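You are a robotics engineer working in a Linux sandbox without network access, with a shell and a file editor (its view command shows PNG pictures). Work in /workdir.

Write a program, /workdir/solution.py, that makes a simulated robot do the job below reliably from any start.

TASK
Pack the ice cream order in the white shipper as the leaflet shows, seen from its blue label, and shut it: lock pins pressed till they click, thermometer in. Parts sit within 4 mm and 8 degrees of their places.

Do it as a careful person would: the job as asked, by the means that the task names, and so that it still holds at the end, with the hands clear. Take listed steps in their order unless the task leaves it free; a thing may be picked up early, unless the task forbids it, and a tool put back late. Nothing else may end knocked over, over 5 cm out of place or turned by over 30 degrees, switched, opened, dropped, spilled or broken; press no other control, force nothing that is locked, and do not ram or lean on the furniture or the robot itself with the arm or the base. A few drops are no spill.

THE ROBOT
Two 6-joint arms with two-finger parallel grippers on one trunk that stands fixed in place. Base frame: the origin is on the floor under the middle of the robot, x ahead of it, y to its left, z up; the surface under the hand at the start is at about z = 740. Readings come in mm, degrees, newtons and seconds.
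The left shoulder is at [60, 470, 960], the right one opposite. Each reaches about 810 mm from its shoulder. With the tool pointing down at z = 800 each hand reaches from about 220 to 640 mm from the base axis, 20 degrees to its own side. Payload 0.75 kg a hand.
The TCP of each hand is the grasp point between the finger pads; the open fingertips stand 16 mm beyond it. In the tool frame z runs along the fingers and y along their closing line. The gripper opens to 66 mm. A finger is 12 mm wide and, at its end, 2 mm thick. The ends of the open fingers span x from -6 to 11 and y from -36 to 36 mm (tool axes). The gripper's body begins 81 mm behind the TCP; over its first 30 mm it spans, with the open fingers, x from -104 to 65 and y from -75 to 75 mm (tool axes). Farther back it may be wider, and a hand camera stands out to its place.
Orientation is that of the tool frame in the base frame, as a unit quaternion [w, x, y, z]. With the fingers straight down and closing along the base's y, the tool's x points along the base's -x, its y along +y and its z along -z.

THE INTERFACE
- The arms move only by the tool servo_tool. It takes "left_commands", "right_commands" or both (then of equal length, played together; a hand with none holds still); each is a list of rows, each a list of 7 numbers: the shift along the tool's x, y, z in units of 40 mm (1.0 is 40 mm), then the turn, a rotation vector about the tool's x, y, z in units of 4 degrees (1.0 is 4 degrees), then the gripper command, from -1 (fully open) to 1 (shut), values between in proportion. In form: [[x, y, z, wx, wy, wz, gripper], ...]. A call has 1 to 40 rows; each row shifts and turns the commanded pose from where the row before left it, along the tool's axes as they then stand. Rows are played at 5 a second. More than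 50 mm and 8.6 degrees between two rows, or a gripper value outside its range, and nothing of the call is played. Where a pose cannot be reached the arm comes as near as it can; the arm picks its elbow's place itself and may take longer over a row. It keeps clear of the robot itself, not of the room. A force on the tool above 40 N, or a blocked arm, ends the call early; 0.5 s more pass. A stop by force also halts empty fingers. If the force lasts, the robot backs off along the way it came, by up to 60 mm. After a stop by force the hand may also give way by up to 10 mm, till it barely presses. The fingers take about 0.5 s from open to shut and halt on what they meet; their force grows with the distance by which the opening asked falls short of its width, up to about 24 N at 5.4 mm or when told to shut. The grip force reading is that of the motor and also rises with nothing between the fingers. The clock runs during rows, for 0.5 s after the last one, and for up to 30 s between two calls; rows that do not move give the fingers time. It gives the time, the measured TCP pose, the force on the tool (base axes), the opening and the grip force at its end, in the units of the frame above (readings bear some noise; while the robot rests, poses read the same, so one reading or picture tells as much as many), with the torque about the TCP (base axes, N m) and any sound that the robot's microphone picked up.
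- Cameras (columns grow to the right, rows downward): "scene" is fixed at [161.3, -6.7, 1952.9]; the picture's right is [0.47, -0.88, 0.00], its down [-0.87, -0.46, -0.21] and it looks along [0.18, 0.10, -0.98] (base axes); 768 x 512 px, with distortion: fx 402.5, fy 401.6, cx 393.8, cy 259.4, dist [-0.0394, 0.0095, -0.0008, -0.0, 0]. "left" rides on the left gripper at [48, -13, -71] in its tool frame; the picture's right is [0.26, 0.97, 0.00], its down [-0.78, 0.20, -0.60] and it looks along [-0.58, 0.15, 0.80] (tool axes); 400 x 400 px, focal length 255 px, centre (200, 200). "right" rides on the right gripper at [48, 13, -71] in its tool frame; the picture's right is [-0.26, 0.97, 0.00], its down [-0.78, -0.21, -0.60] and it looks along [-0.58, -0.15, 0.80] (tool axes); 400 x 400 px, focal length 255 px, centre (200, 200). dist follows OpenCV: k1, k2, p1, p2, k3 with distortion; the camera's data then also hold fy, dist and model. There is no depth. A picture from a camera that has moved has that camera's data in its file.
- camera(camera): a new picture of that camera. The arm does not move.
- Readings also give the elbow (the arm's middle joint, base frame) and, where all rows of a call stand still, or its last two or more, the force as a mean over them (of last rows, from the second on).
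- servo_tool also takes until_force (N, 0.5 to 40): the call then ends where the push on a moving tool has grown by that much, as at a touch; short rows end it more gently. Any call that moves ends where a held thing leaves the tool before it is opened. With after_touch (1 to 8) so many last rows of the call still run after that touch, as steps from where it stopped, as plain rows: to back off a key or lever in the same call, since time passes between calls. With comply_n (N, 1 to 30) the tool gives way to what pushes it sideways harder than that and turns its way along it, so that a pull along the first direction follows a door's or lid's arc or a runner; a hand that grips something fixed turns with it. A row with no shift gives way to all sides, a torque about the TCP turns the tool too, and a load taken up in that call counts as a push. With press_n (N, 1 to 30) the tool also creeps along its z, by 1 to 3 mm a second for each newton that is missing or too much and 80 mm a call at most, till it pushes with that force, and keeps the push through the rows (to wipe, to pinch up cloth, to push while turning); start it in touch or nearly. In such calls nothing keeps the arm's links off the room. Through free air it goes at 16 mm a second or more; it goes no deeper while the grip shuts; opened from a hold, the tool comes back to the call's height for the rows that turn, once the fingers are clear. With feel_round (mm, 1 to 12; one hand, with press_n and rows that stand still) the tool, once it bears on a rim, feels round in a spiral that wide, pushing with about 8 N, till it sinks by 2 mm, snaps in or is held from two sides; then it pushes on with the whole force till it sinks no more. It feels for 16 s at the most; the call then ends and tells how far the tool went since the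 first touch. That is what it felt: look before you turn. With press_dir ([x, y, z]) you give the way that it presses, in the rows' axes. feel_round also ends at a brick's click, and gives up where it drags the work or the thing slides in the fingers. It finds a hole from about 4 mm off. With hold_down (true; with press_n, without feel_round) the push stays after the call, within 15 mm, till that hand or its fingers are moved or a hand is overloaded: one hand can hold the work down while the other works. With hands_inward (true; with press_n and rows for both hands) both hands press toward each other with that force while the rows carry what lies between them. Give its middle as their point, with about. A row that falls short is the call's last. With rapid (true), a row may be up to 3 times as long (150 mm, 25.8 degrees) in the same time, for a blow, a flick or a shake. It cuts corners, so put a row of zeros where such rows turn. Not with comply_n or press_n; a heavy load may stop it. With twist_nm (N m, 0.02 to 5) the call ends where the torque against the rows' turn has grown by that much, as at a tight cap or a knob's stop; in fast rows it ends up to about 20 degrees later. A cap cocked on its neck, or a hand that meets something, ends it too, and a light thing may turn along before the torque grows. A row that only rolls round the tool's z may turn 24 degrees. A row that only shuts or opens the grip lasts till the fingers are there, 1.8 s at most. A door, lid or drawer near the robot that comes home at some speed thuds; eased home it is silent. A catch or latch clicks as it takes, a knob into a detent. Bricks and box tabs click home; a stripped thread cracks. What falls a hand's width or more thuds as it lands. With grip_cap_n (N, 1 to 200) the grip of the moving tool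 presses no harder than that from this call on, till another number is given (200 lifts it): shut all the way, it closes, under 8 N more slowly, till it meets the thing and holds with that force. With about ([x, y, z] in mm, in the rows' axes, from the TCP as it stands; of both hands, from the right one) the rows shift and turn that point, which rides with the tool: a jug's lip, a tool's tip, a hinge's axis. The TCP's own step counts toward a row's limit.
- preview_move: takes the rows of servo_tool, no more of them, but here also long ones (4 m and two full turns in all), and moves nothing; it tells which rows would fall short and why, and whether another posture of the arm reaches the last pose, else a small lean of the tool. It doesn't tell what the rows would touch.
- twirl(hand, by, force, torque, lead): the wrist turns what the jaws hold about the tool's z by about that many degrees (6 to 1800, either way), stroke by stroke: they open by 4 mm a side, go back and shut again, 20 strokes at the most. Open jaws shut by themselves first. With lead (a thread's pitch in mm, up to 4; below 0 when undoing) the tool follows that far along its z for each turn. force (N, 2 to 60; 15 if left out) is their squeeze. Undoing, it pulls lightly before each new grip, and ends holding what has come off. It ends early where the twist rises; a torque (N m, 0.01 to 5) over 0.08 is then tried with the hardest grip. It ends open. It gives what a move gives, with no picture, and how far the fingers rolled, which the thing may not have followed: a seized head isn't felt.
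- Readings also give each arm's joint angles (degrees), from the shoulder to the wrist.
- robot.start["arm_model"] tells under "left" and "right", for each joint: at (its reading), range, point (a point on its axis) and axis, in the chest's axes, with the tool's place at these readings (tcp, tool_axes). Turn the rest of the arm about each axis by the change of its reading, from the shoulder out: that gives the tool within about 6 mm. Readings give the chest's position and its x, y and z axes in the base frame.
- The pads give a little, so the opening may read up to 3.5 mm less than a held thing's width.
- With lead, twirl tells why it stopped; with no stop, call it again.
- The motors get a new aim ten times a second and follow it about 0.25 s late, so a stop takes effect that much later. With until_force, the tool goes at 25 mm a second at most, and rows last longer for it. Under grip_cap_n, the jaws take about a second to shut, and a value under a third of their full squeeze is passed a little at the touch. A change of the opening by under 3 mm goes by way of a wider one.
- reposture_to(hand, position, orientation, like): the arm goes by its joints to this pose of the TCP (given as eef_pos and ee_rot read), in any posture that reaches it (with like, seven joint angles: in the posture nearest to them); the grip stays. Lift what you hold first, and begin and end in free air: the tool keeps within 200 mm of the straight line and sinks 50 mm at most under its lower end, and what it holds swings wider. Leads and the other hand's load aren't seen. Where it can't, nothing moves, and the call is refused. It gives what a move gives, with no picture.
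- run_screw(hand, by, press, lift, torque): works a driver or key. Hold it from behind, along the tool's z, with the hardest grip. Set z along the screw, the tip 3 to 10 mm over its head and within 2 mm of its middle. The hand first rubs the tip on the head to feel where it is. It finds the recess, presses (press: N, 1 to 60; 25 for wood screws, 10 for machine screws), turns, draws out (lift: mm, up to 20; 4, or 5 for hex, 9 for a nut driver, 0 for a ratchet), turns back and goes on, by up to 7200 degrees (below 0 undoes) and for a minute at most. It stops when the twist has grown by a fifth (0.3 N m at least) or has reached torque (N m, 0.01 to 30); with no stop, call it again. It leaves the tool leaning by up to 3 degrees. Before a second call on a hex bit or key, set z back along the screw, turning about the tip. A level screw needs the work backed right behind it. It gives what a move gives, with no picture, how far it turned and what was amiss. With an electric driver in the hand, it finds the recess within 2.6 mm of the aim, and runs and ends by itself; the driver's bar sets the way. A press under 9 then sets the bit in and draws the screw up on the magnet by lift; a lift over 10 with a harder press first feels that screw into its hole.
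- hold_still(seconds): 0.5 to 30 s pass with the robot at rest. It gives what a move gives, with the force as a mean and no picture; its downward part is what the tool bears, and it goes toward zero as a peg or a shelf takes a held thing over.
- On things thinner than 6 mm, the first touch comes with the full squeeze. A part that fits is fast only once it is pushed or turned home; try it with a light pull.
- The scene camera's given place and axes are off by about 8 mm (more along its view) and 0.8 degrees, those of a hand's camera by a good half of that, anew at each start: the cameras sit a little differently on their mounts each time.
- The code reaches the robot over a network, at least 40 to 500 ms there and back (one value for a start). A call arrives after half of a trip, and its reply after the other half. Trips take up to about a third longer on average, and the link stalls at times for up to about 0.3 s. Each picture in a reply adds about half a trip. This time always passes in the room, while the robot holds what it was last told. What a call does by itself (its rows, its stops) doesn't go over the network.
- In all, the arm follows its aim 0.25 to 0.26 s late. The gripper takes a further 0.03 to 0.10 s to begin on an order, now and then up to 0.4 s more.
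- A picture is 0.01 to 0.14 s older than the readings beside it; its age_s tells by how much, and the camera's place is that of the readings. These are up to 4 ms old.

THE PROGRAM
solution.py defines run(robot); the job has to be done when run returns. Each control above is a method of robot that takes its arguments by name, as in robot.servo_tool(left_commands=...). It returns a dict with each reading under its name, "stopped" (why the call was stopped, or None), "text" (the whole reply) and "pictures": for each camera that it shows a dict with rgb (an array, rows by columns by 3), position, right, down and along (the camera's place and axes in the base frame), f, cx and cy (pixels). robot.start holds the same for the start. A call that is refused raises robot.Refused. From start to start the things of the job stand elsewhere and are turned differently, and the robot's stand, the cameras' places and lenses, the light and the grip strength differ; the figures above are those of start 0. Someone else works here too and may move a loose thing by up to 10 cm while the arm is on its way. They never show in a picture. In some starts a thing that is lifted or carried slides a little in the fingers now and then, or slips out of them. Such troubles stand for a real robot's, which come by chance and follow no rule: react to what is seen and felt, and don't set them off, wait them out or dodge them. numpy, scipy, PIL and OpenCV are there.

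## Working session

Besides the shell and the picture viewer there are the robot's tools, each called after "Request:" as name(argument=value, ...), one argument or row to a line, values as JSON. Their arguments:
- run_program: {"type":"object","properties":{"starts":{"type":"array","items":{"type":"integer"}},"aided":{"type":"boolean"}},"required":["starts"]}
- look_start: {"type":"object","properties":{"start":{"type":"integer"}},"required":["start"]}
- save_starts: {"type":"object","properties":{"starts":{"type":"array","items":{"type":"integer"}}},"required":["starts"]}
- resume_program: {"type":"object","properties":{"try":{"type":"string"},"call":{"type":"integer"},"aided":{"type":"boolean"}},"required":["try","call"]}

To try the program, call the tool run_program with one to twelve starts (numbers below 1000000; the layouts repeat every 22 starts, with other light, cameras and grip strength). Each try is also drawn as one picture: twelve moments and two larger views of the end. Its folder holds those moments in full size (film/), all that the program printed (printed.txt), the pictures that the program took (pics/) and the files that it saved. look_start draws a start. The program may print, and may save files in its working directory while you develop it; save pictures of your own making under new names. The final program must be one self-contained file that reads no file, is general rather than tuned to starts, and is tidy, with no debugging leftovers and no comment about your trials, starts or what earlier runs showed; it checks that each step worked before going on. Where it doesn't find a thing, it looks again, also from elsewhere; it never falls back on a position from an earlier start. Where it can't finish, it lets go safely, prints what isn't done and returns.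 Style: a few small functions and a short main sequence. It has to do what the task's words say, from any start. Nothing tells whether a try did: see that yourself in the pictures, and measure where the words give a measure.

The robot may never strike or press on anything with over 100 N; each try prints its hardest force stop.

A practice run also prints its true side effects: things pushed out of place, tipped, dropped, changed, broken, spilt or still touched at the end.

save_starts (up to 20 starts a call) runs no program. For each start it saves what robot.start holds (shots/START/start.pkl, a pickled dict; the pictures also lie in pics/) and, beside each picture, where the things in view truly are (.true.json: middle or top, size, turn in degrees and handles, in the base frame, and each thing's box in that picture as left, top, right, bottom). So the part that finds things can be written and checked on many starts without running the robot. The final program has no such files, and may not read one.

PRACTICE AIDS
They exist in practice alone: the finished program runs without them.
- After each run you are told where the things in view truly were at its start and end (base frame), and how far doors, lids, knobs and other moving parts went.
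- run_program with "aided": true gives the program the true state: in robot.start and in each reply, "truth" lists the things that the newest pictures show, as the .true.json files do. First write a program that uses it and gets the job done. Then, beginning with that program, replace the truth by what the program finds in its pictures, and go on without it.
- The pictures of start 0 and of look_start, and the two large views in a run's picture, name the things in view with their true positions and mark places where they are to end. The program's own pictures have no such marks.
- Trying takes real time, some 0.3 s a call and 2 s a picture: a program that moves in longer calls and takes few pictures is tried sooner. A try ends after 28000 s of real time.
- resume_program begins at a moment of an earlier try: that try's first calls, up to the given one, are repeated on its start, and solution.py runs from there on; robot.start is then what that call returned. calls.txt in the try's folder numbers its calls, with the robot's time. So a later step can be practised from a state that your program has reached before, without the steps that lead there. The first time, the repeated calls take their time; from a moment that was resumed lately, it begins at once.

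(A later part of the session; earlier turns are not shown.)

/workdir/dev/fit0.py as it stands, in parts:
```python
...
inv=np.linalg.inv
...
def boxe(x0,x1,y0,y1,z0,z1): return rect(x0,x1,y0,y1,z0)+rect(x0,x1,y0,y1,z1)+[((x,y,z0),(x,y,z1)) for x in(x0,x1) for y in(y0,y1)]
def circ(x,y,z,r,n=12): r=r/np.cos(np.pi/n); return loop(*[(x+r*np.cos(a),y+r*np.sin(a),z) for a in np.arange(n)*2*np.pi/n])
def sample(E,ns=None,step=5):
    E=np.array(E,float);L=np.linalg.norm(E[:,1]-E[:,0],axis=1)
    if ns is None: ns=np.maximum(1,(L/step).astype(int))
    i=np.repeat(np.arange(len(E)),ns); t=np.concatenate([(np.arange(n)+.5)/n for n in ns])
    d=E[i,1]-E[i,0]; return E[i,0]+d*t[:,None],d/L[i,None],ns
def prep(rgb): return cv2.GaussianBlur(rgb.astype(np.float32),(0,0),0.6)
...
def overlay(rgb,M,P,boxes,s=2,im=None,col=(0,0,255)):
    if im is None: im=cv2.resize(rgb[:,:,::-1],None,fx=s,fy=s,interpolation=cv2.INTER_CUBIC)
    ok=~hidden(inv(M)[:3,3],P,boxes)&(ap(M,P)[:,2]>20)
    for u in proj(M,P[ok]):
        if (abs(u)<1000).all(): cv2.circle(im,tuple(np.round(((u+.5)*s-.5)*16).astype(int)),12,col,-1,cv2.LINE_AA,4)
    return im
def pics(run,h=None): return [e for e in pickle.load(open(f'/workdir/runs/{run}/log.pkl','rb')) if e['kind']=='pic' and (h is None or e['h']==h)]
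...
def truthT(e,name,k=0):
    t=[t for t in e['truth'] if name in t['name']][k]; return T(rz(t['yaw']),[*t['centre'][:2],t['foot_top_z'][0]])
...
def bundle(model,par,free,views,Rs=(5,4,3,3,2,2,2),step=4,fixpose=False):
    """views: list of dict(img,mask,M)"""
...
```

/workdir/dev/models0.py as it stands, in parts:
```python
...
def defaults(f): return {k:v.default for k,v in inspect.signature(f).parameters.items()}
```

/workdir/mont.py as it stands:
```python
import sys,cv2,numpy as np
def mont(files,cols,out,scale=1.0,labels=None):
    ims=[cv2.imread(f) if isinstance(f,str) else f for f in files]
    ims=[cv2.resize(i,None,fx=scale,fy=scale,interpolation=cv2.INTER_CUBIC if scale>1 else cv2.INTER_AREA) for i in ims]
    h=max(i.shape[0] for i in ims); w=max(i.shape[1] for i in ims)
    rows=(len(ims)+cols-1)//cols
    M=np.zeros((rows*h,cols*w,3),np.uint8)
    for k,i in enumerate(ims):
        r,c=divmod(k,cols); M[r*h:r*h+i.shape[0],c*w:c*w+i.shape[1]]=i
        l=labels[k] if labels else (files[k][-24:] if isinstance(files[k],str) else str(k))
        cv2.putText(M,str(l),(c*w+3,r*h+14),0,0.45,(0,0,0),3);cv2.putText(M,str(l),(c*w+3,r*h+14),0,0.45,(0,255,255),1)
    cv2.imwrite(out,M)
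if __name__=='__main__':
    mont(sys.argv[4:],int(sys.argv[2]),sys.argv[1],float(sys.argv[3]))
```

```bash
cd /workdir; cat dev/xlib.py; cat dev/fit0.py
```

```text
import numpy as np, pickle, time, os, sys, cv2
from scipy.spatial.transform import Rotation as Rot
np.set_printoptions(precision=2,suppress=True,linewidth=170)
def rv(v): return cv2.Rodrigues(np.radians(np.asarray(v,float)))[0]
def rx(a): return rv([a,0,0])
def ry(a): return rv([0,a,0])
def rz(a): return rv([0,0,a])
def lg(R): return Rot.from_matrix(R).as_rotvec(degrees=True)
D=np.diag([-1.,1,-1])
def ori(yaw=0,pitch=0,roll=0): return rz(yaw)@ry(-pitch)@rx(roll)@D
SG={'left':1,'right':-1}
def fk(h,q):
    s=SG[h]
    R=rz(-s*q[0])@ry(q[1]); p=np.array([60,470*s,960.])+R@[59.55,0,300]
    R=R@ry(q[2]); p=p+R@[0,0,300]
    R=R@rz(-s*q[3])@ry(q[4])@rz(-s*q[5])
    return p+R@[0,0,199.7],R
def ik(h,p,R,near=None):
    s=SG[h]
    w=p-R[:,2]*199.7-[60,470*s,960]
    d=np.linalg.norm(w); L1=305.85;L2=300
    if d>604: return None
    q1=-s*np.degrees(np.arctan2(w[1],w[0]))
    a=np.degrees(np.arccos((L1*L1+d*d-L2*L2)/(2*L1*d))); e=np.degrees(np.arccos((d*d-L1*L1-L2*L2)/(2*L1*L2)))
    q2=np.degrees(np.arctan2(np.hypot(w[0],w[1]),w[2]))-a-11.227; q3=e+11.227
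    M=(rz(-s*q1)@ry(q2+q3)).T@R
    a,b,c=Rot.from_matrix(M).as_euler('ZYZ',degrees=True)
    return np.array([q1,q2,q3,-s*a,b,-s*c])
def pose(r,h):
    q=r[h+'_ee_rot']; return np.array(r[h+'_eef_pos'],float), Rot.from_quat([q[1],q[2],q[3],q[0]]).as_matrix()
def joints(r,h): return np.array(r[h+'_joint angles'])[[0,1,3,4,5,6]]
def rows(p0,R0,p1,R1,g,step=30,ang=6):
    v=lg(R0.T@R1)
    n=int(max(1,np.ceil(np.linalg.norm(p1-p0)/step),np.ceil(np.linalg.norm(v)/ang)))
    out=[];R=R0
    for i in range(n):
        out.append([*(R.T@(p1-p0)/n/40),*(v/n/4),g]); R=R@rv(v/n)
    return [[float(v) for v in r] for r in out]
LOG=[]
class Arm:
    def __init__(s,robot,h):
        s.robot=robot;s.h=h;s.r=robot.start;s.p,s.R=pose(s.r,h);s.g=-1
    def go(s,p=None,R=None,g=None,step=30,ang=6,tag='',extra=0,**kw):
        p=s.p if p is None else np.array(p,float); R=s.R if R is None else R
        if ik(s.h,p,R) is None: print('unreach',p); return None
        if g is not None: s.g=g
        rw=rows(s.p,s.R,p,R,s.g,step,ang)+[[0,0,0,0,0,0,s.g]]*extra
        for i in range(0,len(rw),40):
            s.r=s.robot.servo_tool(**{s.h+'_commands':rw[i:i+40]},**kw)
            if s.r['stopped']: print('STOP',s.r['stopped']); break
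        s.p,s.R=p,R
        s.log(tag); return s.r
    def log(s,tag):
        LOG.append(dict(kind='move',h=s.h,tag=tag,p=s.p,R=s.R,r={k:v for k,v in s.r.items() if k!='pictures'}))
    def hold(s,t,tag=''):
        s.r=s.robot.hold_still(seconds=t); s.log(tag)
    def pic(s,tag='',cam=None):
        cam=cam or s.h
        c=s.robot.camera(camera=cam)
        LOG.append(dict(kind='pic',h=cam,tag=tag,pic=c['pictures'][cam],truth=c.get('truth'),r={k:v for k,v in s.r.items() if k not in('pictures','truth')},p=s.p,R=s.R))
        return c['pictures'][cam]
def save(): pickle.dump(LOG,open('log.pkl','wb'))
def find(r,name): return [t for t in r['truth'] if name in t['name']]
CAMP={'left':np.array([48,-13,-71.]),'right':np.array([48,13,-71.])}
CAMA={'left':np.array([-.58,.15,.8]),'right':np.array([-.58,-.15,.8])}
def lookat(h,t,dist,R): return np.array(t)-R@(CAMP[h]+CAMA[h]*dist)
def jrows(h,q0,q1,g,step=35,ang=7):
    ps=[fk(h,q0+(q1-q0)*t) for t in np.linspace(0,1,11)]
    n=int(np.ceil(max(1e-3,max(max(np.linalg.norm(b[0]-a[0])/step,np.linalg.norm(lg(a[1].T@b[1]))/ang) for a,b in zip(ps,ps[1:])))*10))
    ps=[fk(h,q0+(q1-q0)*t) for t in np.linspace(0,1,n+1)]
    return [[float(v) for v in (*(a[1].T@(b[0]-a[0])/40),*(lg(a[1].T@b[1])/4),g)] for a,b in zip(ps,ps[1:])]
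def goq(s,qs,tag='',extra=0,**kw):
    q=ik(s.h,s.p,s.R);rw=[]
    for q1 in np.atleast_2d(qs): rw+=jrows(s.h,q,q1,s.g,**kw);q=q1
    rw+=[[0,0,0,0,0,0,s.g]]*extra
    for i in range(0,len(rw),40):
        s.r=s.robot.servo_tool(**{s.h+'_commands':rw[i:i+40]})
        if s.r['stopped'] or any('reach' in k for k in s.r): print('STOP',s.r['stopped'],[s.r[k] for k in s.r if 'reach' in k],q)
    s.p,s.R=fk(s.h,q);s.log(tag);return s.r
Arm.goq=goq
exec(open('/workdir/dev/xlib.py').read())
sys.path.insert(0,'/workdir')
from mont import mont
from scipy.optimize import least_squares
def T(R=np.eye(3),p=(0,0,0)):
    M=np.eye(4);M[:3,:3]=R;M[:3,3]=p;return M
inv=np.linalg.inv
def ap(M,P): return np.asarray(P)@M[:3,:3].T+M[:3,3]
def tw(x): return T(rv(x[3:6]),x[:3])
def untw(M): return np.r_[M[:3,3],lg(M[:3,:3])]
def camT(c):
    R=np.c_[c['right'],c['down'],c['along']];u,_,v=np.linalg.svd(R);return T(u@v,c['position'])
F=254.6;C0=199.5
def proj(M,P,f=F):
    Q=ap(M,P); return Q[:,:2]/np.maximum(Q[:,2:],1)*f+C0
def hidden(eye,P,boxes,m=0.4):
    if not len(boxes): return np.zeros(len(P),bool)
    B=np.array(boxes,float); lo=np.minimum(B[:,0::2],B[:,1::2])+m; hi=np.maximum(B[:,0::2],B[:,1::2])-m
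    d=(P-eye)[:,None,:]+1e-9
    a=(lo-eye)/d;b=(hi-eye)/d
    t0=np.minimum(a,b).max(2);t1=np.maximum(a,b).min(2)
    return ((t0<t1)&(t0<1)&(t1>0)).any(1)
def loop(*pts): return [(pts[i],pts[(i+1)%len(pts)]) for i in range(len(pts))]
def rect(x0,x1,y0,y1,z): return loop((x0,y0,z),(x1,y0,z),(x1,y1,z),(x0,y1,z))
def boxe(x0,x1,y0,y1,z0,z1): return rect(x0,x1,y0,y1,z0)+rect(x0,x1,y0,y1,z1)+[((x,y,z0),(x,y,z1)) for x in(x0,x1) for y in(y0,y1)]
def circ(x,y,z,r,n=12): r=r/np.cos(np.pi/n); return loop(*[(x+r*np.cos(a),y+r*np.sin(a),z) for a in np.arange(n)*2*np.pi/n])
def sample(E,ns=None,step=5):
    E=np.array(E,float);L=np.linalg.norm(E[:,1]-E[:,0],axis=1)
    if ns is None: ns=np.maximum(1,(L/step).astype(int))
    i=np.repeat(np.arange(len(E)),ns); t=np.concatenate([(np.arange(n)+.5)/n for n in ns])
    d=E[i,1]-E[i,0]; return E[i,0]+d*t[:,None],d/L[i,None],ns
def prep(rgb): return cv2.GaussianBlur(rgb.astype(np.float32),(0,0),0.6)
def search(img,uv,n,R,thr=3):
    s=np.arange(-R-1.5,R+1.51,.5); t=np.c_[-n[:,1],n[:,0]]
    prof=0
    for k in(-1.5,0,1.5):
        g=(uv[:,None]+n[:,None]*s[None,:,None]+k*t[:,None]).astype(np.float32)
        prof=prof+cv2.remap(img,g[...,0],g[...,1],cv2.INTER_LINEAR,borderMode=cv2.BORDER_REPLICATE)/3
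    G=np.linalg.norm(prof[:,2:]-prof[:,:-2],axis=2);s=s[1:-1]
    pk=(G[:,1:-1]>=G[:,2:])&(G[:,1:-1]>G[:,:-2])&(G[:,1:-1]>thr)
    sc=np.where(pk,np.sqrt(np.minimum(G[:,1:-1],40))*np.exp(-.5*(s[1:-1]/(R*.7))**2),0)
    j=sc.argmax(1)+1;i=np.arange(len(j));a,b,c=G[i,j-1],G[i,j],G[i,j+1]
    return s[j]+.25*(a-c)/np.minimum(a-2*b+c,-1e-6),np.where(sc.max(1)>0,np.minimum(b/20,1),0)
def measure(img,mask,M,P,Tn,boxes,R):
    uv=proj(M,P);ok=(ap(M,P)[:,2]>20)&(uv>3).all(1)&(uv<396).all(1)
    ok[ok]=~hidden(inv(M)[:3,3],P[ok],boxes)
    ok[ok]=~mask[uv[ok,1].astype(int),uv[ok,0].astype(int)]
    i=np.flatnonzero(ok);uv=uv[i]
    if len(i)==0: return i,uv,uv,np.zeros(0),np.zeros(0)
    t=proj(M,P[i]+Tn[i]*.1)-uv;t/=np.linalg.norm(t,axis=1)[:,None];n=np.c_[t[:,1],-t[:,0]]
    d,w=search(img,uv,n,R)
    return i,uv+n*d[:,None],n,w,d
def coarse(img,mask,M,P,Tn,boxes,R=30):
    i,_,n,_,_=measure(img,mask,M,P,Tn,boxes,1);best=(0,M)
    gx=cv2.Sobel(img,-1,1,0)/8;gy=cv2.Sobel(img,-1,0,1)/8
    K=8;maps=[np.pad(cv2.GaussianBlur(np.minimum(np.linalg.norm(gx*np.cos(a)+gy*np.sin(a),axis=2),15)-np.minimum(np.linalg.norm(gy*np.cos(a)-gx*np.sin(a),axis=2),15)*.7,(0,0),1.5)*~mask,R+30) for a in np.arange(K)*np.pi/K]
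    b=np.round(np.arctan2(n[:,1],n[:,0])/np.pi*K).astype(int)%K
    for roll in(-4,-2,0,2,4):
        M2=T(rz(roll))@M;uv=np.round(proj(M2,P[i])).astype(int)+30
        S=sum(maps[k][v:v+2*R+1,u:u+2*R+1] for k,(u,v) in zip(b,uv))
        y,x=np.unravel_index(S.argmax(),S.shape)
        if S.max()>best[0]:
            z=1/np.mean(1/ap(M2,P[i])[:,2]);best=(S.max(),T(p=[(x-R)*z/F,(y-R)*z/F,0])@M2)
    return best[1]
def track(img,mask,M,P,Tn,boxes,Rs=(8,6,6,4,4,3,2,2)):
    for R in Rs:
        i,q,n,w,d=measure(img,mask,M,P,Tn,boxes,R)
        f=lambda x:np.r_[((proj(tw(x)@M,P[i])-q)*n).sum(1)*np.sqrt(w),x*[.05,.05,.05,.2,.2,.2]]
        M=tw(least_squares(f,np.zeros(6),loss='cauchy',f_scale=R/4).x)@M
    return M
def overlay(rgb,M,P,boxes,s=2,im=None,col=(0,0,255)):
    if im is None: im=cv2.resize(rgb[:,:,::-1],None,fx=s,fy=s,interpolation=cv2.INTER_CUBIC)
    ok=~hidden(inv(M)[:3,3],P,boxes)&(ap(M,P)[:,2]>20)
    for u in proj(M,P[ok]):
        if (abs(u)<1000).all(): cv2.circle(im,tuple(np.round(((u+.5)*s-.5)*16).astype(int)),12,col,-1,cv2.LINE_AA,4)
    return im
def pics(run,h=None): return [e for e in pickle.load(open(f'/workdir/runs/{run}/log.pkl','rb')) if e['kind']=='pic' and (h is None or e['h']==h)]
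def fmask(Ps): return cv2.dilate((np.percentile([e['pic']['rgb'].max(2) for e in Ps],85,axis=0)<95).astype(np.uint8),np.ones((9,9),np.uint8))>0
def truthT(e,name,k=0):
    t=[t for t in e['truth'] if name in t['name']][k]; return T(rz(t['yaw']),[*t['centre'][:2],t['foot_top_z'][0]])
def tri(obs):
    A=np.zeros((3,3));b=np.zeros(3)
    for M,uv in obs:
        C=inv(M);d=C[:3,:3]@np.r_[(np.array(uv)-C0)/F,1];d/=np.linalg.norm(d);Q=np.eye(3)-np.outer(d,d);A+=Q;b+=Q@C[:3,3]
    return np.linalg.solve(A,b)
def onplane(M,uv,ax,val):
    C=inv(M);d=C[:3,:3]@np.r_[(np.array(uv)-C0)/F,1];return C[:3,3]+d*(val-C[ax,3])/d[ax]
def bundle(model,par,free,views,Rs=(5,4,3,3,2,2,2),step=4,fixpose=False):
    """views: list of dict(img,mask,M)"""
    for R in Rs:
        E,B=model(**par);P,Tn,ns=sample(E,step=step)
        dP=[(sample(model(**{**par,k:par[k]+.01})[0],ns)[0]-P)/.01 for k in free]
        ms=[measure(v['img'],v['mask'],v['M'],P,Tn,B,R) for v in views]
        nf=len(free);N=nf+6*len(views);Js=[];rs=[];ws=[]
        for j,(v,(i,q,n,w,d)) in enumerate(zip(views,ms)):
            if len(i)==0: continue
            u=proj(v['M'],P[i]);J=np.zeros((len(i),N))
            for k in range(nf): J[:,k]=((proj(v['M'],P[i]+.01*dP[k][i])-u)*n).sum(1)/.01
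            if not fixpose:
              for k in range(6): J[:,nf+6*j+k]=((proj(tw(np.eye(6)[k]*.01)@v['M'],P[i])-u)*n).sum(1)/.01
            Js.append(J);rs.append(d);ws.append(w)
        J=np.vstack(Js);r=np.concatenate(rs);w=np.concatenate(ws);x=np.zeros(N)
        for it in range(8):
            W=w/(1+((r-J@x)/(R/5))**2);H=J.T@(J*W[:,None])+np.eye(N)*.02;x=np.linalg.solve(H,J.T@(W*r))
        for k,f in enumerate(free): par[f]+=x[k]
        for j,v in enumerate(views): v['M']=tw(x[nf+6*j:nf+6*j+6])@v['M']
    sd=np.sqrt(np.diag(inv(H)))*.4
    print(' '.join(f'{f}={par[f]:.2f}({sd[k]:.2f})' for k,f in enumerate(free)),'med',np.median(abs(r[w>.3])))
    return par
```

```bash
cd /workdir; cat dev/models0.py dev/f6.py dev/ortho.py dev/show.py; cat dev/e5.py
```

```text
def shipper(a=150.2,b=117,H=85,ia=132.2,ib=99,la=188.2,lb=20,l0=68.3,l1=85,hx=169.2,hr=4.25,fl=18.4,fa=111.1,fb=78,fh=46,ga=99,gb=66,gx=33,gw=2.6,gd=6,px=77,py=78,ph=97.2,ch=3.1,La=80,L0=28,L1=68,gc=.7,chy=3.5,pz=91.8):
    E=boxe(-a,a,-b,b,0,H)+rect(-fa,fa,-fb,fb,fh)+rect(-ga,ga,-gb,gb,fh)+rect(-ga,ga,-gb,gb,fl);B=[(-a,a,-b,b,0,fl)]
    E+=loop((-La,-b,L0),(La,-b,L0),(La,-b,L1),(-La,-b,L1))
    for s in(1,-1):
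        E+=boxe(s*a,s*la,-lb,lb,l0,l1)+circ(s*hx,0,l1,hr,8)
        E+=[((s*ia,-py,H),(s*ia,py,H)),((-px,s*ib,H),(px,s*ib,H)),((s*ia,-py,fl),(s*ia,py,fl)),((-px,s*ib,fl),(px,s*ib,fl))]
        B+=[(s*a,s*ia,-b,b,0,H),(-a,a,s*b,s*ib,0,H),(s*ia,s*la,-lb,lb,l0,l1),(s*ga,s*fa,-fb,fb,0,fh),(-fa,fa,s*gb,s*fb,0,fh)]
        for t in(1,-1):
            E+=[((s*ga,t*gw,fl),(s*ga,t*gw,fh-3)),((s*ga,t*(gw+gc),fh),(s*(ga+gd),t*(gw+gc),fh))]
            E+=[((s*(ga+gd),t*.1,fh),(s*(ga+gd),t*3,fh)),((s*gx-2,t*(gb+gd),fh),(s*gx+2,t*(gb+gd),fh))]
            for u in(1,-1): E+=[((s*gx+u*gw,t*gb,fl),(s*gx+u*gw,t*gb,fh-3)),((s*gx+u*(gw+gc),t*gb,fh),(s*gx+u*(gw+gc),t*(gb+gd),fh))]
            E+=[((s*px,t*py,fl),(s*px,t*py,pz)),((s*px,t*ib,fl),(s*px,t*ib,pz))]+rect(s*(px+ch),s*(ia-ch),t*(py+chy),t*(ib-chy),ph)+rect(s*px,s*ia,t*py,t*ib,pz)
            B+=[(s*px,s*(ia+1),t*py,t*(ib+1),0,H),(s*px,s*ia,t*py,t*ib,0,pz),(s*(px+ch),s*(ia-ch),t*(py+chy),t*(ib-chy),0,ph)]
    return E,B
import inspect
def defaults(f): return {k:v.default for k,v in inspect.signature(f).parameters.items()}
exec(open('/workdir/dev/fit0.py').read());exec(open('/workdir/dev/models0.py').read())
def mountT(h):
    s=SG[h];R=np.array([[.257*s,-.7754,-.5768],[.9664,.206*s,.1535*s],[0,-.597,.8023]]);u,_,v=np.linalg.svd(R);return T(u@v,[48,-13*s,-71])
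def bricks():
    E=[];B=[]
    for k in range(4): E+=boxe(-75,75,-9-50*k,9-50*k,0,82);B.append((-75,75,-9-50*k,9-50*k,0,82))
    return E,B
def getq(e):
    h=e['h'];q=joints(e['r'],h);p,R=pose(e['r'],h)
    f=lambda x:np.r_[(x-q)/.05,(fk(h,x)[0]-p)/.1,lg(fk(h,x)[1]@R.T)/.07]
    return least_squares(f,q).x
out={}
for run in sys.argv[1:]:
  Ps=pics(run)
  for h,model,name in(('left',shipper,'insul'),('right',bricks,'brick')):
    idx=[k for k,e in enumerate(Ps) if e['h']==h];mask=fmask([Ps[k] for k in idx if Ps[k]['tag']!='grip'])
    E,B=model();P,Tn,ns=sample(E);W=truthT(Ps[0],name);V=[]
    cam=lambda x,q:T(*fk(h,q+x[:6])[::-1])@mountT(h)@tw(x[6:12])
    obj=lambda x:W@tw([x[12],x[13],0,0,0,x[14]])
    sd=np.array([2,.5,.5,3,2,3,4,4,6,.4,.4,.4,.3,.3,.3])
    for k in idx: V.append(dict(k=k,q=getq(Ps[k]),img=prep(Ps[k]['pic']['rgb']),tag=Ps[k]['tag']))
    x=np.zeros(15);G=[]
    for v in V:
        if v['tag'] not in('ship','brick'): continue
        best=(0,None)
        for R in (25,8):
            M=track(v['img'],mask,coarse(v['img'],mask,inv(cam(x,v['q']))@W,P,Tn,B,R),P,Tn,B,(6,5,4,3,3,2,2,1.5));i,q,n,w,d=measure(v['img'],mask,M,P,Tn,B,2)
            best=max(best,(np.mean((abs(d)<.7)&(w>.15)),M),key=lambda a:a[0])
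        if best[0]>.62:
            G.append((v,best[1],i));x=least_squares(lambda x:np.concatenate([x/sd]+[(proj(inv(cam(x,v['q']))@obj(x),P[i[::20]])-proj(M,P[i[::20]])).ravel() for v,M,i in G]),x,loss='cauchy').x
    for R in(4,3,2,2,1.5):
        ms=[(v,measure(v['img'],mask,inv(cam(x,v['q']))@obj(x),P,Tn,B,R)) for v in V if v['tag']!='grip']
        ms=[m for m in ms if len(m[1][0])>30]
        s=least_squares(lambda x:np.concatenate([x/sd]+[((proj(inv(cam(x,v['q']))@obj(x),P[i])-q)*n).sum(1)*np.sqrt(w) for v,(i,q,n,w,d) in ms]+[x[12:]/sd[12:]*.3]*100),x,loss='cauchy',f_scale=R/4);x=s.x
    print(run,h,len(G),x,np.median(abs(s.fun)))
    for v in V: out[v['k']]=dict(C=cam(x,v['q']),mask=mask,mount=mountT(h)@tw(x[6:12]))
  pickle.dump(out,open(f'tmp/cal{run}.pkl','wb'));out={}
exec(open('/workdir/dev/fit0.py').read())
def ortho(rgb,M,o,u,v,nu,nv,s=3,grid=10):
    a,b=np.meshgrid(np.arange(nu[0]*s,nu[1]*s)/s,np.arange(nv[1]*s,nv[0]*s,-1)/s)
    P=np.array(o)+a[...,None]*np.array(u)+b[...,None]*np.array(v);g=proj(M,P.reshape(-1,3)).reshape(*a.shape,2).astype(np.float32)
    im=cv2.remap(rgb[:,:,::-1].copy(),g[...,0],g[...,1],cv2.INTER_CUBIC)
    for x in range(int(np.ceil(nu[0]/grid))*grid,nu[1],grid):
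        for y in range(int(np.ceil(nv[0]/grid))*grid,nv[1],grid): cv2.circle(im,(int((x-nu[0])*s),int((nv[1]-y)*s)),1+(x%50==0 and y%50==0)+(x==0 and y==0),(0,0,255),-1)
    return im
import sys,pickle,cv2
sys.path.insert(0,'/workdir')
from mont import mont
L=pickle.load(open(sys.argv[1]+'/log.pkl','rb'))
P=[e for e in L if e['kind']=='pic']
idx=eval(sys.argv[2]); cols=int(sys.argv[3]); sc=float(sys.argv[4])
idx=[i for i in idx if i<len(P)]
mont([P[i]['pic']['rgb'][::-1,::-1,::-1].copy() if P[i]['h']!='scene' else P[i]['pic']['rgb'][:,:,::-1].copy() for i in idx],cols,sys.argv[5] if len(sys.argv)>5 else 'tmp/a.png',sc,[f"{i} {P[i]['tag']}" for i in idx])
print(len(P))
def run(robot):
    L=Arm(robot,'left');Rr=Arm(robot,'right');L.log('start')
    park={A:ik(A.h,np.array([20,250*SG[A.h],1020.]),ori(-100*SG[A.h])) for A in(L,Rr)}
    for A in(L,Rr): A.goq(park[A])
    L.pic('scene','scene')
    rng=np.random.default_rng(1)
    def views(A,c,N,tag,d,zmin,spread=20,pit=(-30,35)):
        n=0;s=SG[A.h]
        for it in range(20000):
            R=ori(s*rng.uniform(-170,100),rng.uniform(*pit),rng.uniform(-25,25));p=lookat(A.h,c+rng.uniform(-1,1,3)*spread,rng.uniform(*d),R)
            q=ik(A.h,p,R)
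            if q is None or p[2]<zmin or p[0]<200 or q[2]<25 or q[2]>150 or q[1]>62 or not 20<q[4]<120 or abs(q[5])>165 or abs(q[3])>80 or p[0]>640: continue
            if min((p+R@[x,y,-81])[2] for x in(-104,65) for y in(-75,75))<zmin+10: continue
            A.goq(q,tag,extra=1);A.pic(tag);n+=1
            if n==N: break
    C=lambda n,k=0:np.array(find(robot.start,n)[k]['centre'])
    views(L,C('insul'),8,'ship',(230,450),900)
    views(L,C('lid'),10,'lid',(170,380),875,np.array([100,100,0]))
    L.goq(ik('left',C('lid')+[-120,0,100],ori(0,-10)))
    for g in(-.5,0,.5,.9,-1):
        L.go(g=g,extra=3);L.pic('grip')
    views(L,C('long')+[-20,0,0],12,'div',(170,330),865,np.array([10,130,0]))
    views(L,C('therm'),8,'therm',(170,240),860,5)
    L.goq(park[L])
    views(Rr,C('brick',1)+[-40,-25,0],12,'brick',(190,400),875,50)
    views(Rr,C('brick',1)+[-170,-25,0],6,'cup',(170,250),860,40)
    Rr.goq(ik('right',np.array([200,-520,900.]),ori(0,-10)))
    for g in(-.5,0,.5,.9,-1):
        Rr.go(g=g,extra=3);Rr.pic('grip')
    save()
```

View /workdir/start0/pics/000_scene.png

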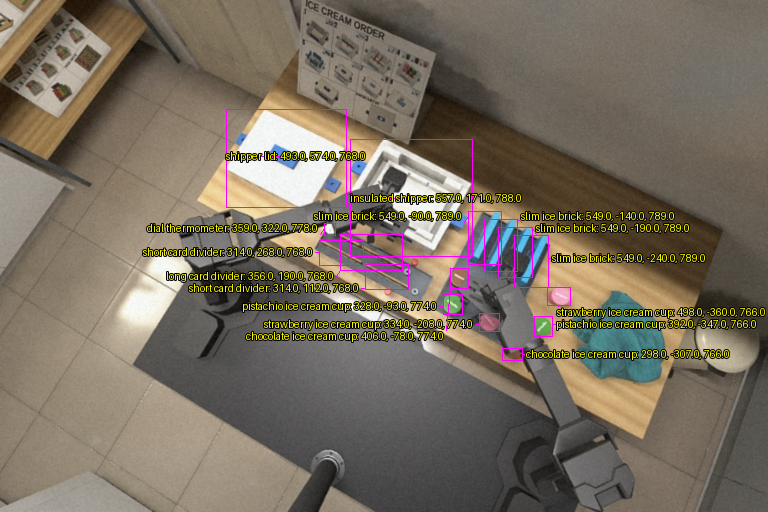

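```bash
cd /workdir; python dev/show.py runs/008_start8 "range(9,19)" 5 0.9; ls shots/0 shots/0/pics; python -c "
import json
for t in json.load(open('shots/0/pics/000_scene.true.json')) if isinstance(json.load(open('shots/0/pics/000_scene.true.json')),list) else [json.load(open('shots/0/pics/000_scene.true.json'))]: print(str(t)[:2600])"
```

```text
67
shots/0:
pics
start.pkl

shots/0/pics:
000_left.json
000_left.png
000_left.true.json
000_right.json
000_right.png
000_right.true.json
000_scene.json
000_scene.png
000_scene.true.json
{'time_s': 0.0, 'things': [{'name': 'insulated shipper', 'centre': [557.0, 171.0, 788.0], 'size': [376.0, 234.0, 97.0], 'yaw': -91.0, 'tilt': 0, 'foot_top_z': [740.0, 837.0], 'box': [350, 139, 472, 256]}, {'name': 'shipper lid', 'centre': [493.0, 574.0, 768.0], 'size': [376.0, 234.0, 56.0], 'yaw': -90.0, 'tilt': 0, 'foot_top_z': [740.0, 796.0], 'box': [226, 109, 346, 207]}, {'name': 'slim ice brick', 'centre': [549.0, -90.0, 789.0], 'size': [150.0, 18.0, 82.0], 'yaw': 0.0, 'tilt': 0, 'foot_top_z': [748.0, 830.0], 'box': [468, 211, 501, 264]}, {'name': 'slim ice brick', 'centre': [549.0, -140.0, 789.0], 'size': [150.0, 18.0, 82.0], 'yaw': 0.0, 'tilt': 0, 'foot_top_z': [748.0, 830.0], 'box': [484, 219, 517, 271]}, {'name': 'slim ice brick', 'centre': [549.0, -190.0, 789.0], 'size': [150.0, 18.0, 82.0], 'yaw': 0.0, 'tilt': 0, 'foot_top_z': [748.0, 830.0], 'box': [498, 227, 532, 277]}, {'name': 'slim ice brick', 'centre': [549.0, -240.0, 789.0], 'size': [150.0, 18.0, 82.0], 'yaw': 0.0, 'tilt': 0, 'foot_top_z': [748.0, 830.0], 'box': [514, 235, 548, 287]}, {'name': 'strawberry ice cream cup', 'centre': [334.0, -208.0, 774.0], 'size': [54.0, 54.0, 52.0], 'yaw': -112.0, 'tilt': 0, 'foot_top_z': [748.0, 800.0], 'box': [479, 313, 499, 331]}, {'name':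 'strawberry ice cream cup', 'centre': [498.0, -360.0, 766.0], 'size': [54.0, 54.0, 52.0], 'yaw': 93.0, 'tilt': 0, 'foot_top_z': [740.0, 792.0], 'box': [547, 287, 570, 305]}, {'name': 'chocolate ice cream cup', 'centre': [298.0, -307.0, 766.0], 'size': [54.0, 54.0, 52.0], 'yaw': 148.0, 'tilt': 0, 'foot_top_z': [740.0, 792.0], 'box': [502, 348, 522, 360]}, {'name': 'chocolate ice cream cup', 'centre': [406.0, -78.0, 774.0], 'size': [54.0, 54.0, 52.0], 'yaw': 87.0, 'tilt': 0, 'foot_top_z': [748.0, 800.0], 'box': [450, 268, 468, 288]}, {'name': 'pistachio ice cream cup', 'centre': [328.0, -93.0, 774.0], 'size': [54.0, 54.0, 52.0], 'yaw': -99.0, 'tilt': 0, 'foot_top_z': [748.0, 800.0], 'box': [443, 294, 462, 314]}, {'name': 'pistachio ice cream cup', 'centre': [392.0, -347.0, 766.0], 'size': [54.0, 54.0, 52.0], 'yaw': -18.0, 'tilt': 0, 'foot_top_z': [740.0, 792.0], 'box': [534, 316, 552, 336]}, {'name': 'long card divider', 'centre': [356.0, 190.0, 768.0], 'size': [208.0, 4.0, 40.0], 'yaw': -90.0, 'tilt': 0, 'foot_top_z': [748.0, 788.0], 'box': [340, 234, 402, 270]}, {'name': 'short card divider', 'centre': [314.0, 268.0, 768.0], 'size': [142.0, 4.0, 40.0], 'yaw': -90.0, 'tilt': 0, 'foot_top_z': [748.0, 788.0], 'box': [319, 240, 363, 265]}, {'name': 'short card divider', 'centre': [314.0, 112.0, 768.0], 'size': [142.0, 4.
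```

View /workdir/tmp/a.png

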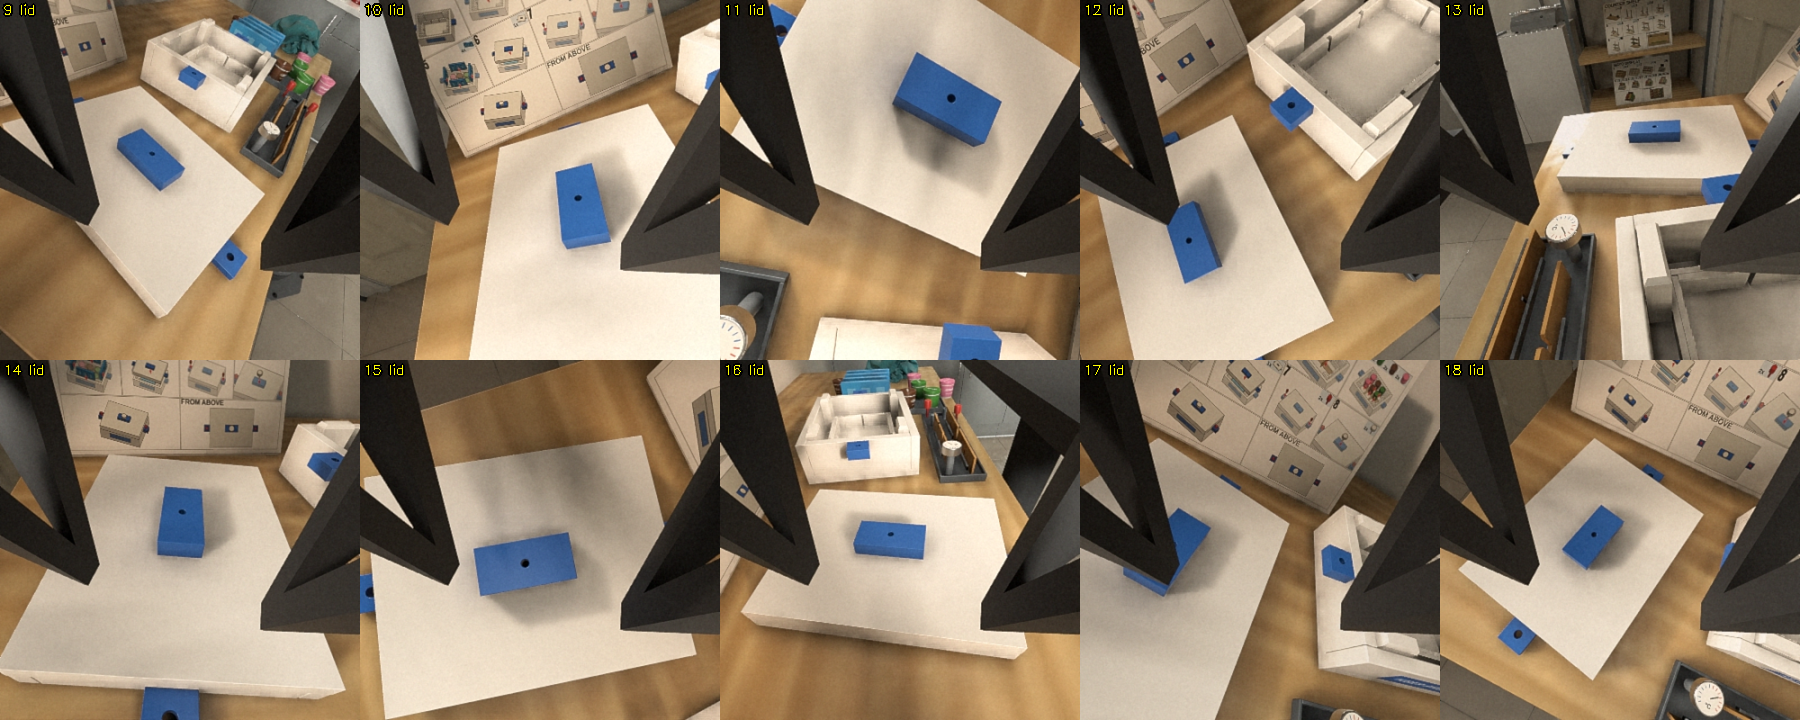

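```bash
cd /workdir; cat > dev/f7.py <<'E'
exec(open('/workdir/dev/fit0.py').read());exec(open('/workdir/dev/models0.py').read())
def views(run,name,idx,k=0,W=None):
    Ps=pics(run);cal=pickle.load(open(f'tmp/cal{run}.pkl','rb'));W=truthT(Ps[0],name,k) if W is None else W
    return [dict(img=prep(Ps[i]['pic']['rgb']),rgb=Ps[i]['pic']['rgb'],mask=cal[i]['mask'],M=inv(cal[i]['C'])@W,C=cal[i]['C']) for i in idx]
def show(model,par,V,cols=4,s=1.2,step=4):
    E,B=model(**par);P,_,_=sample(E,step=step)
    mont([overlay(v['rgb'],v['M'],P,B,2) for v in V],cols,'tmp/a.png',s/2)
E
cat > dev/t.py <<'E'
exec(open('/workdir/dev/f7.py').read())
def lid(a=150,b=117,H=34,ha=40,hb=18,hH=56,hr=3.5,ta=188,tb=20,t1=10,tx=169,tr=6,t0=0):
    E=boxe(-a,a,-b,b,0,H)+boxe(-ha,ha,-hb,hb,H,hH)+circ(0,0,hH,hr,8);B=[(-a,a,-b,b,0,H),(-ha,ha,-hb,hb,0,hH)]
    for s in(1,-1):
        E+=boxe(s*a,s*ta,-tb,tb,t0,t1)+circ(s*tx,0,t1,tr,8);B+=[(0,s*ta,-tb,tb,t0,t1)]
    return E,B
V=sum([views(r,'lid',range(9,19)) for r in('008_start8','008_start15','008_start17')],[])
par=defaults(lid);par=bundle(lid,par,list(par),V,Rs=(8,6,5,4,3,3,2,2,2))
show(lid,par,[V[i] for i in(0,5,9,10,12,14,21,24)])
E
python dev/t.py; python dev/show.py runs/008_start8 "range(24,44)" 5 0.95 tmp/b.png
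```

```text
a=150.65(0.22) b=117.49(0.17) H=34.56(0.08) ha=44.87(0.07) hb=21.87(0.03) hH=54.38(0.10) hr=3.49(0.04) ta=188.52(0.28) tb=19.96(0.04) t1=10.29(0.08) tx=169.63(0.26) tr=5.61(0.04) t0=-0.73(0.16) med 0.08956042677164078
67
```

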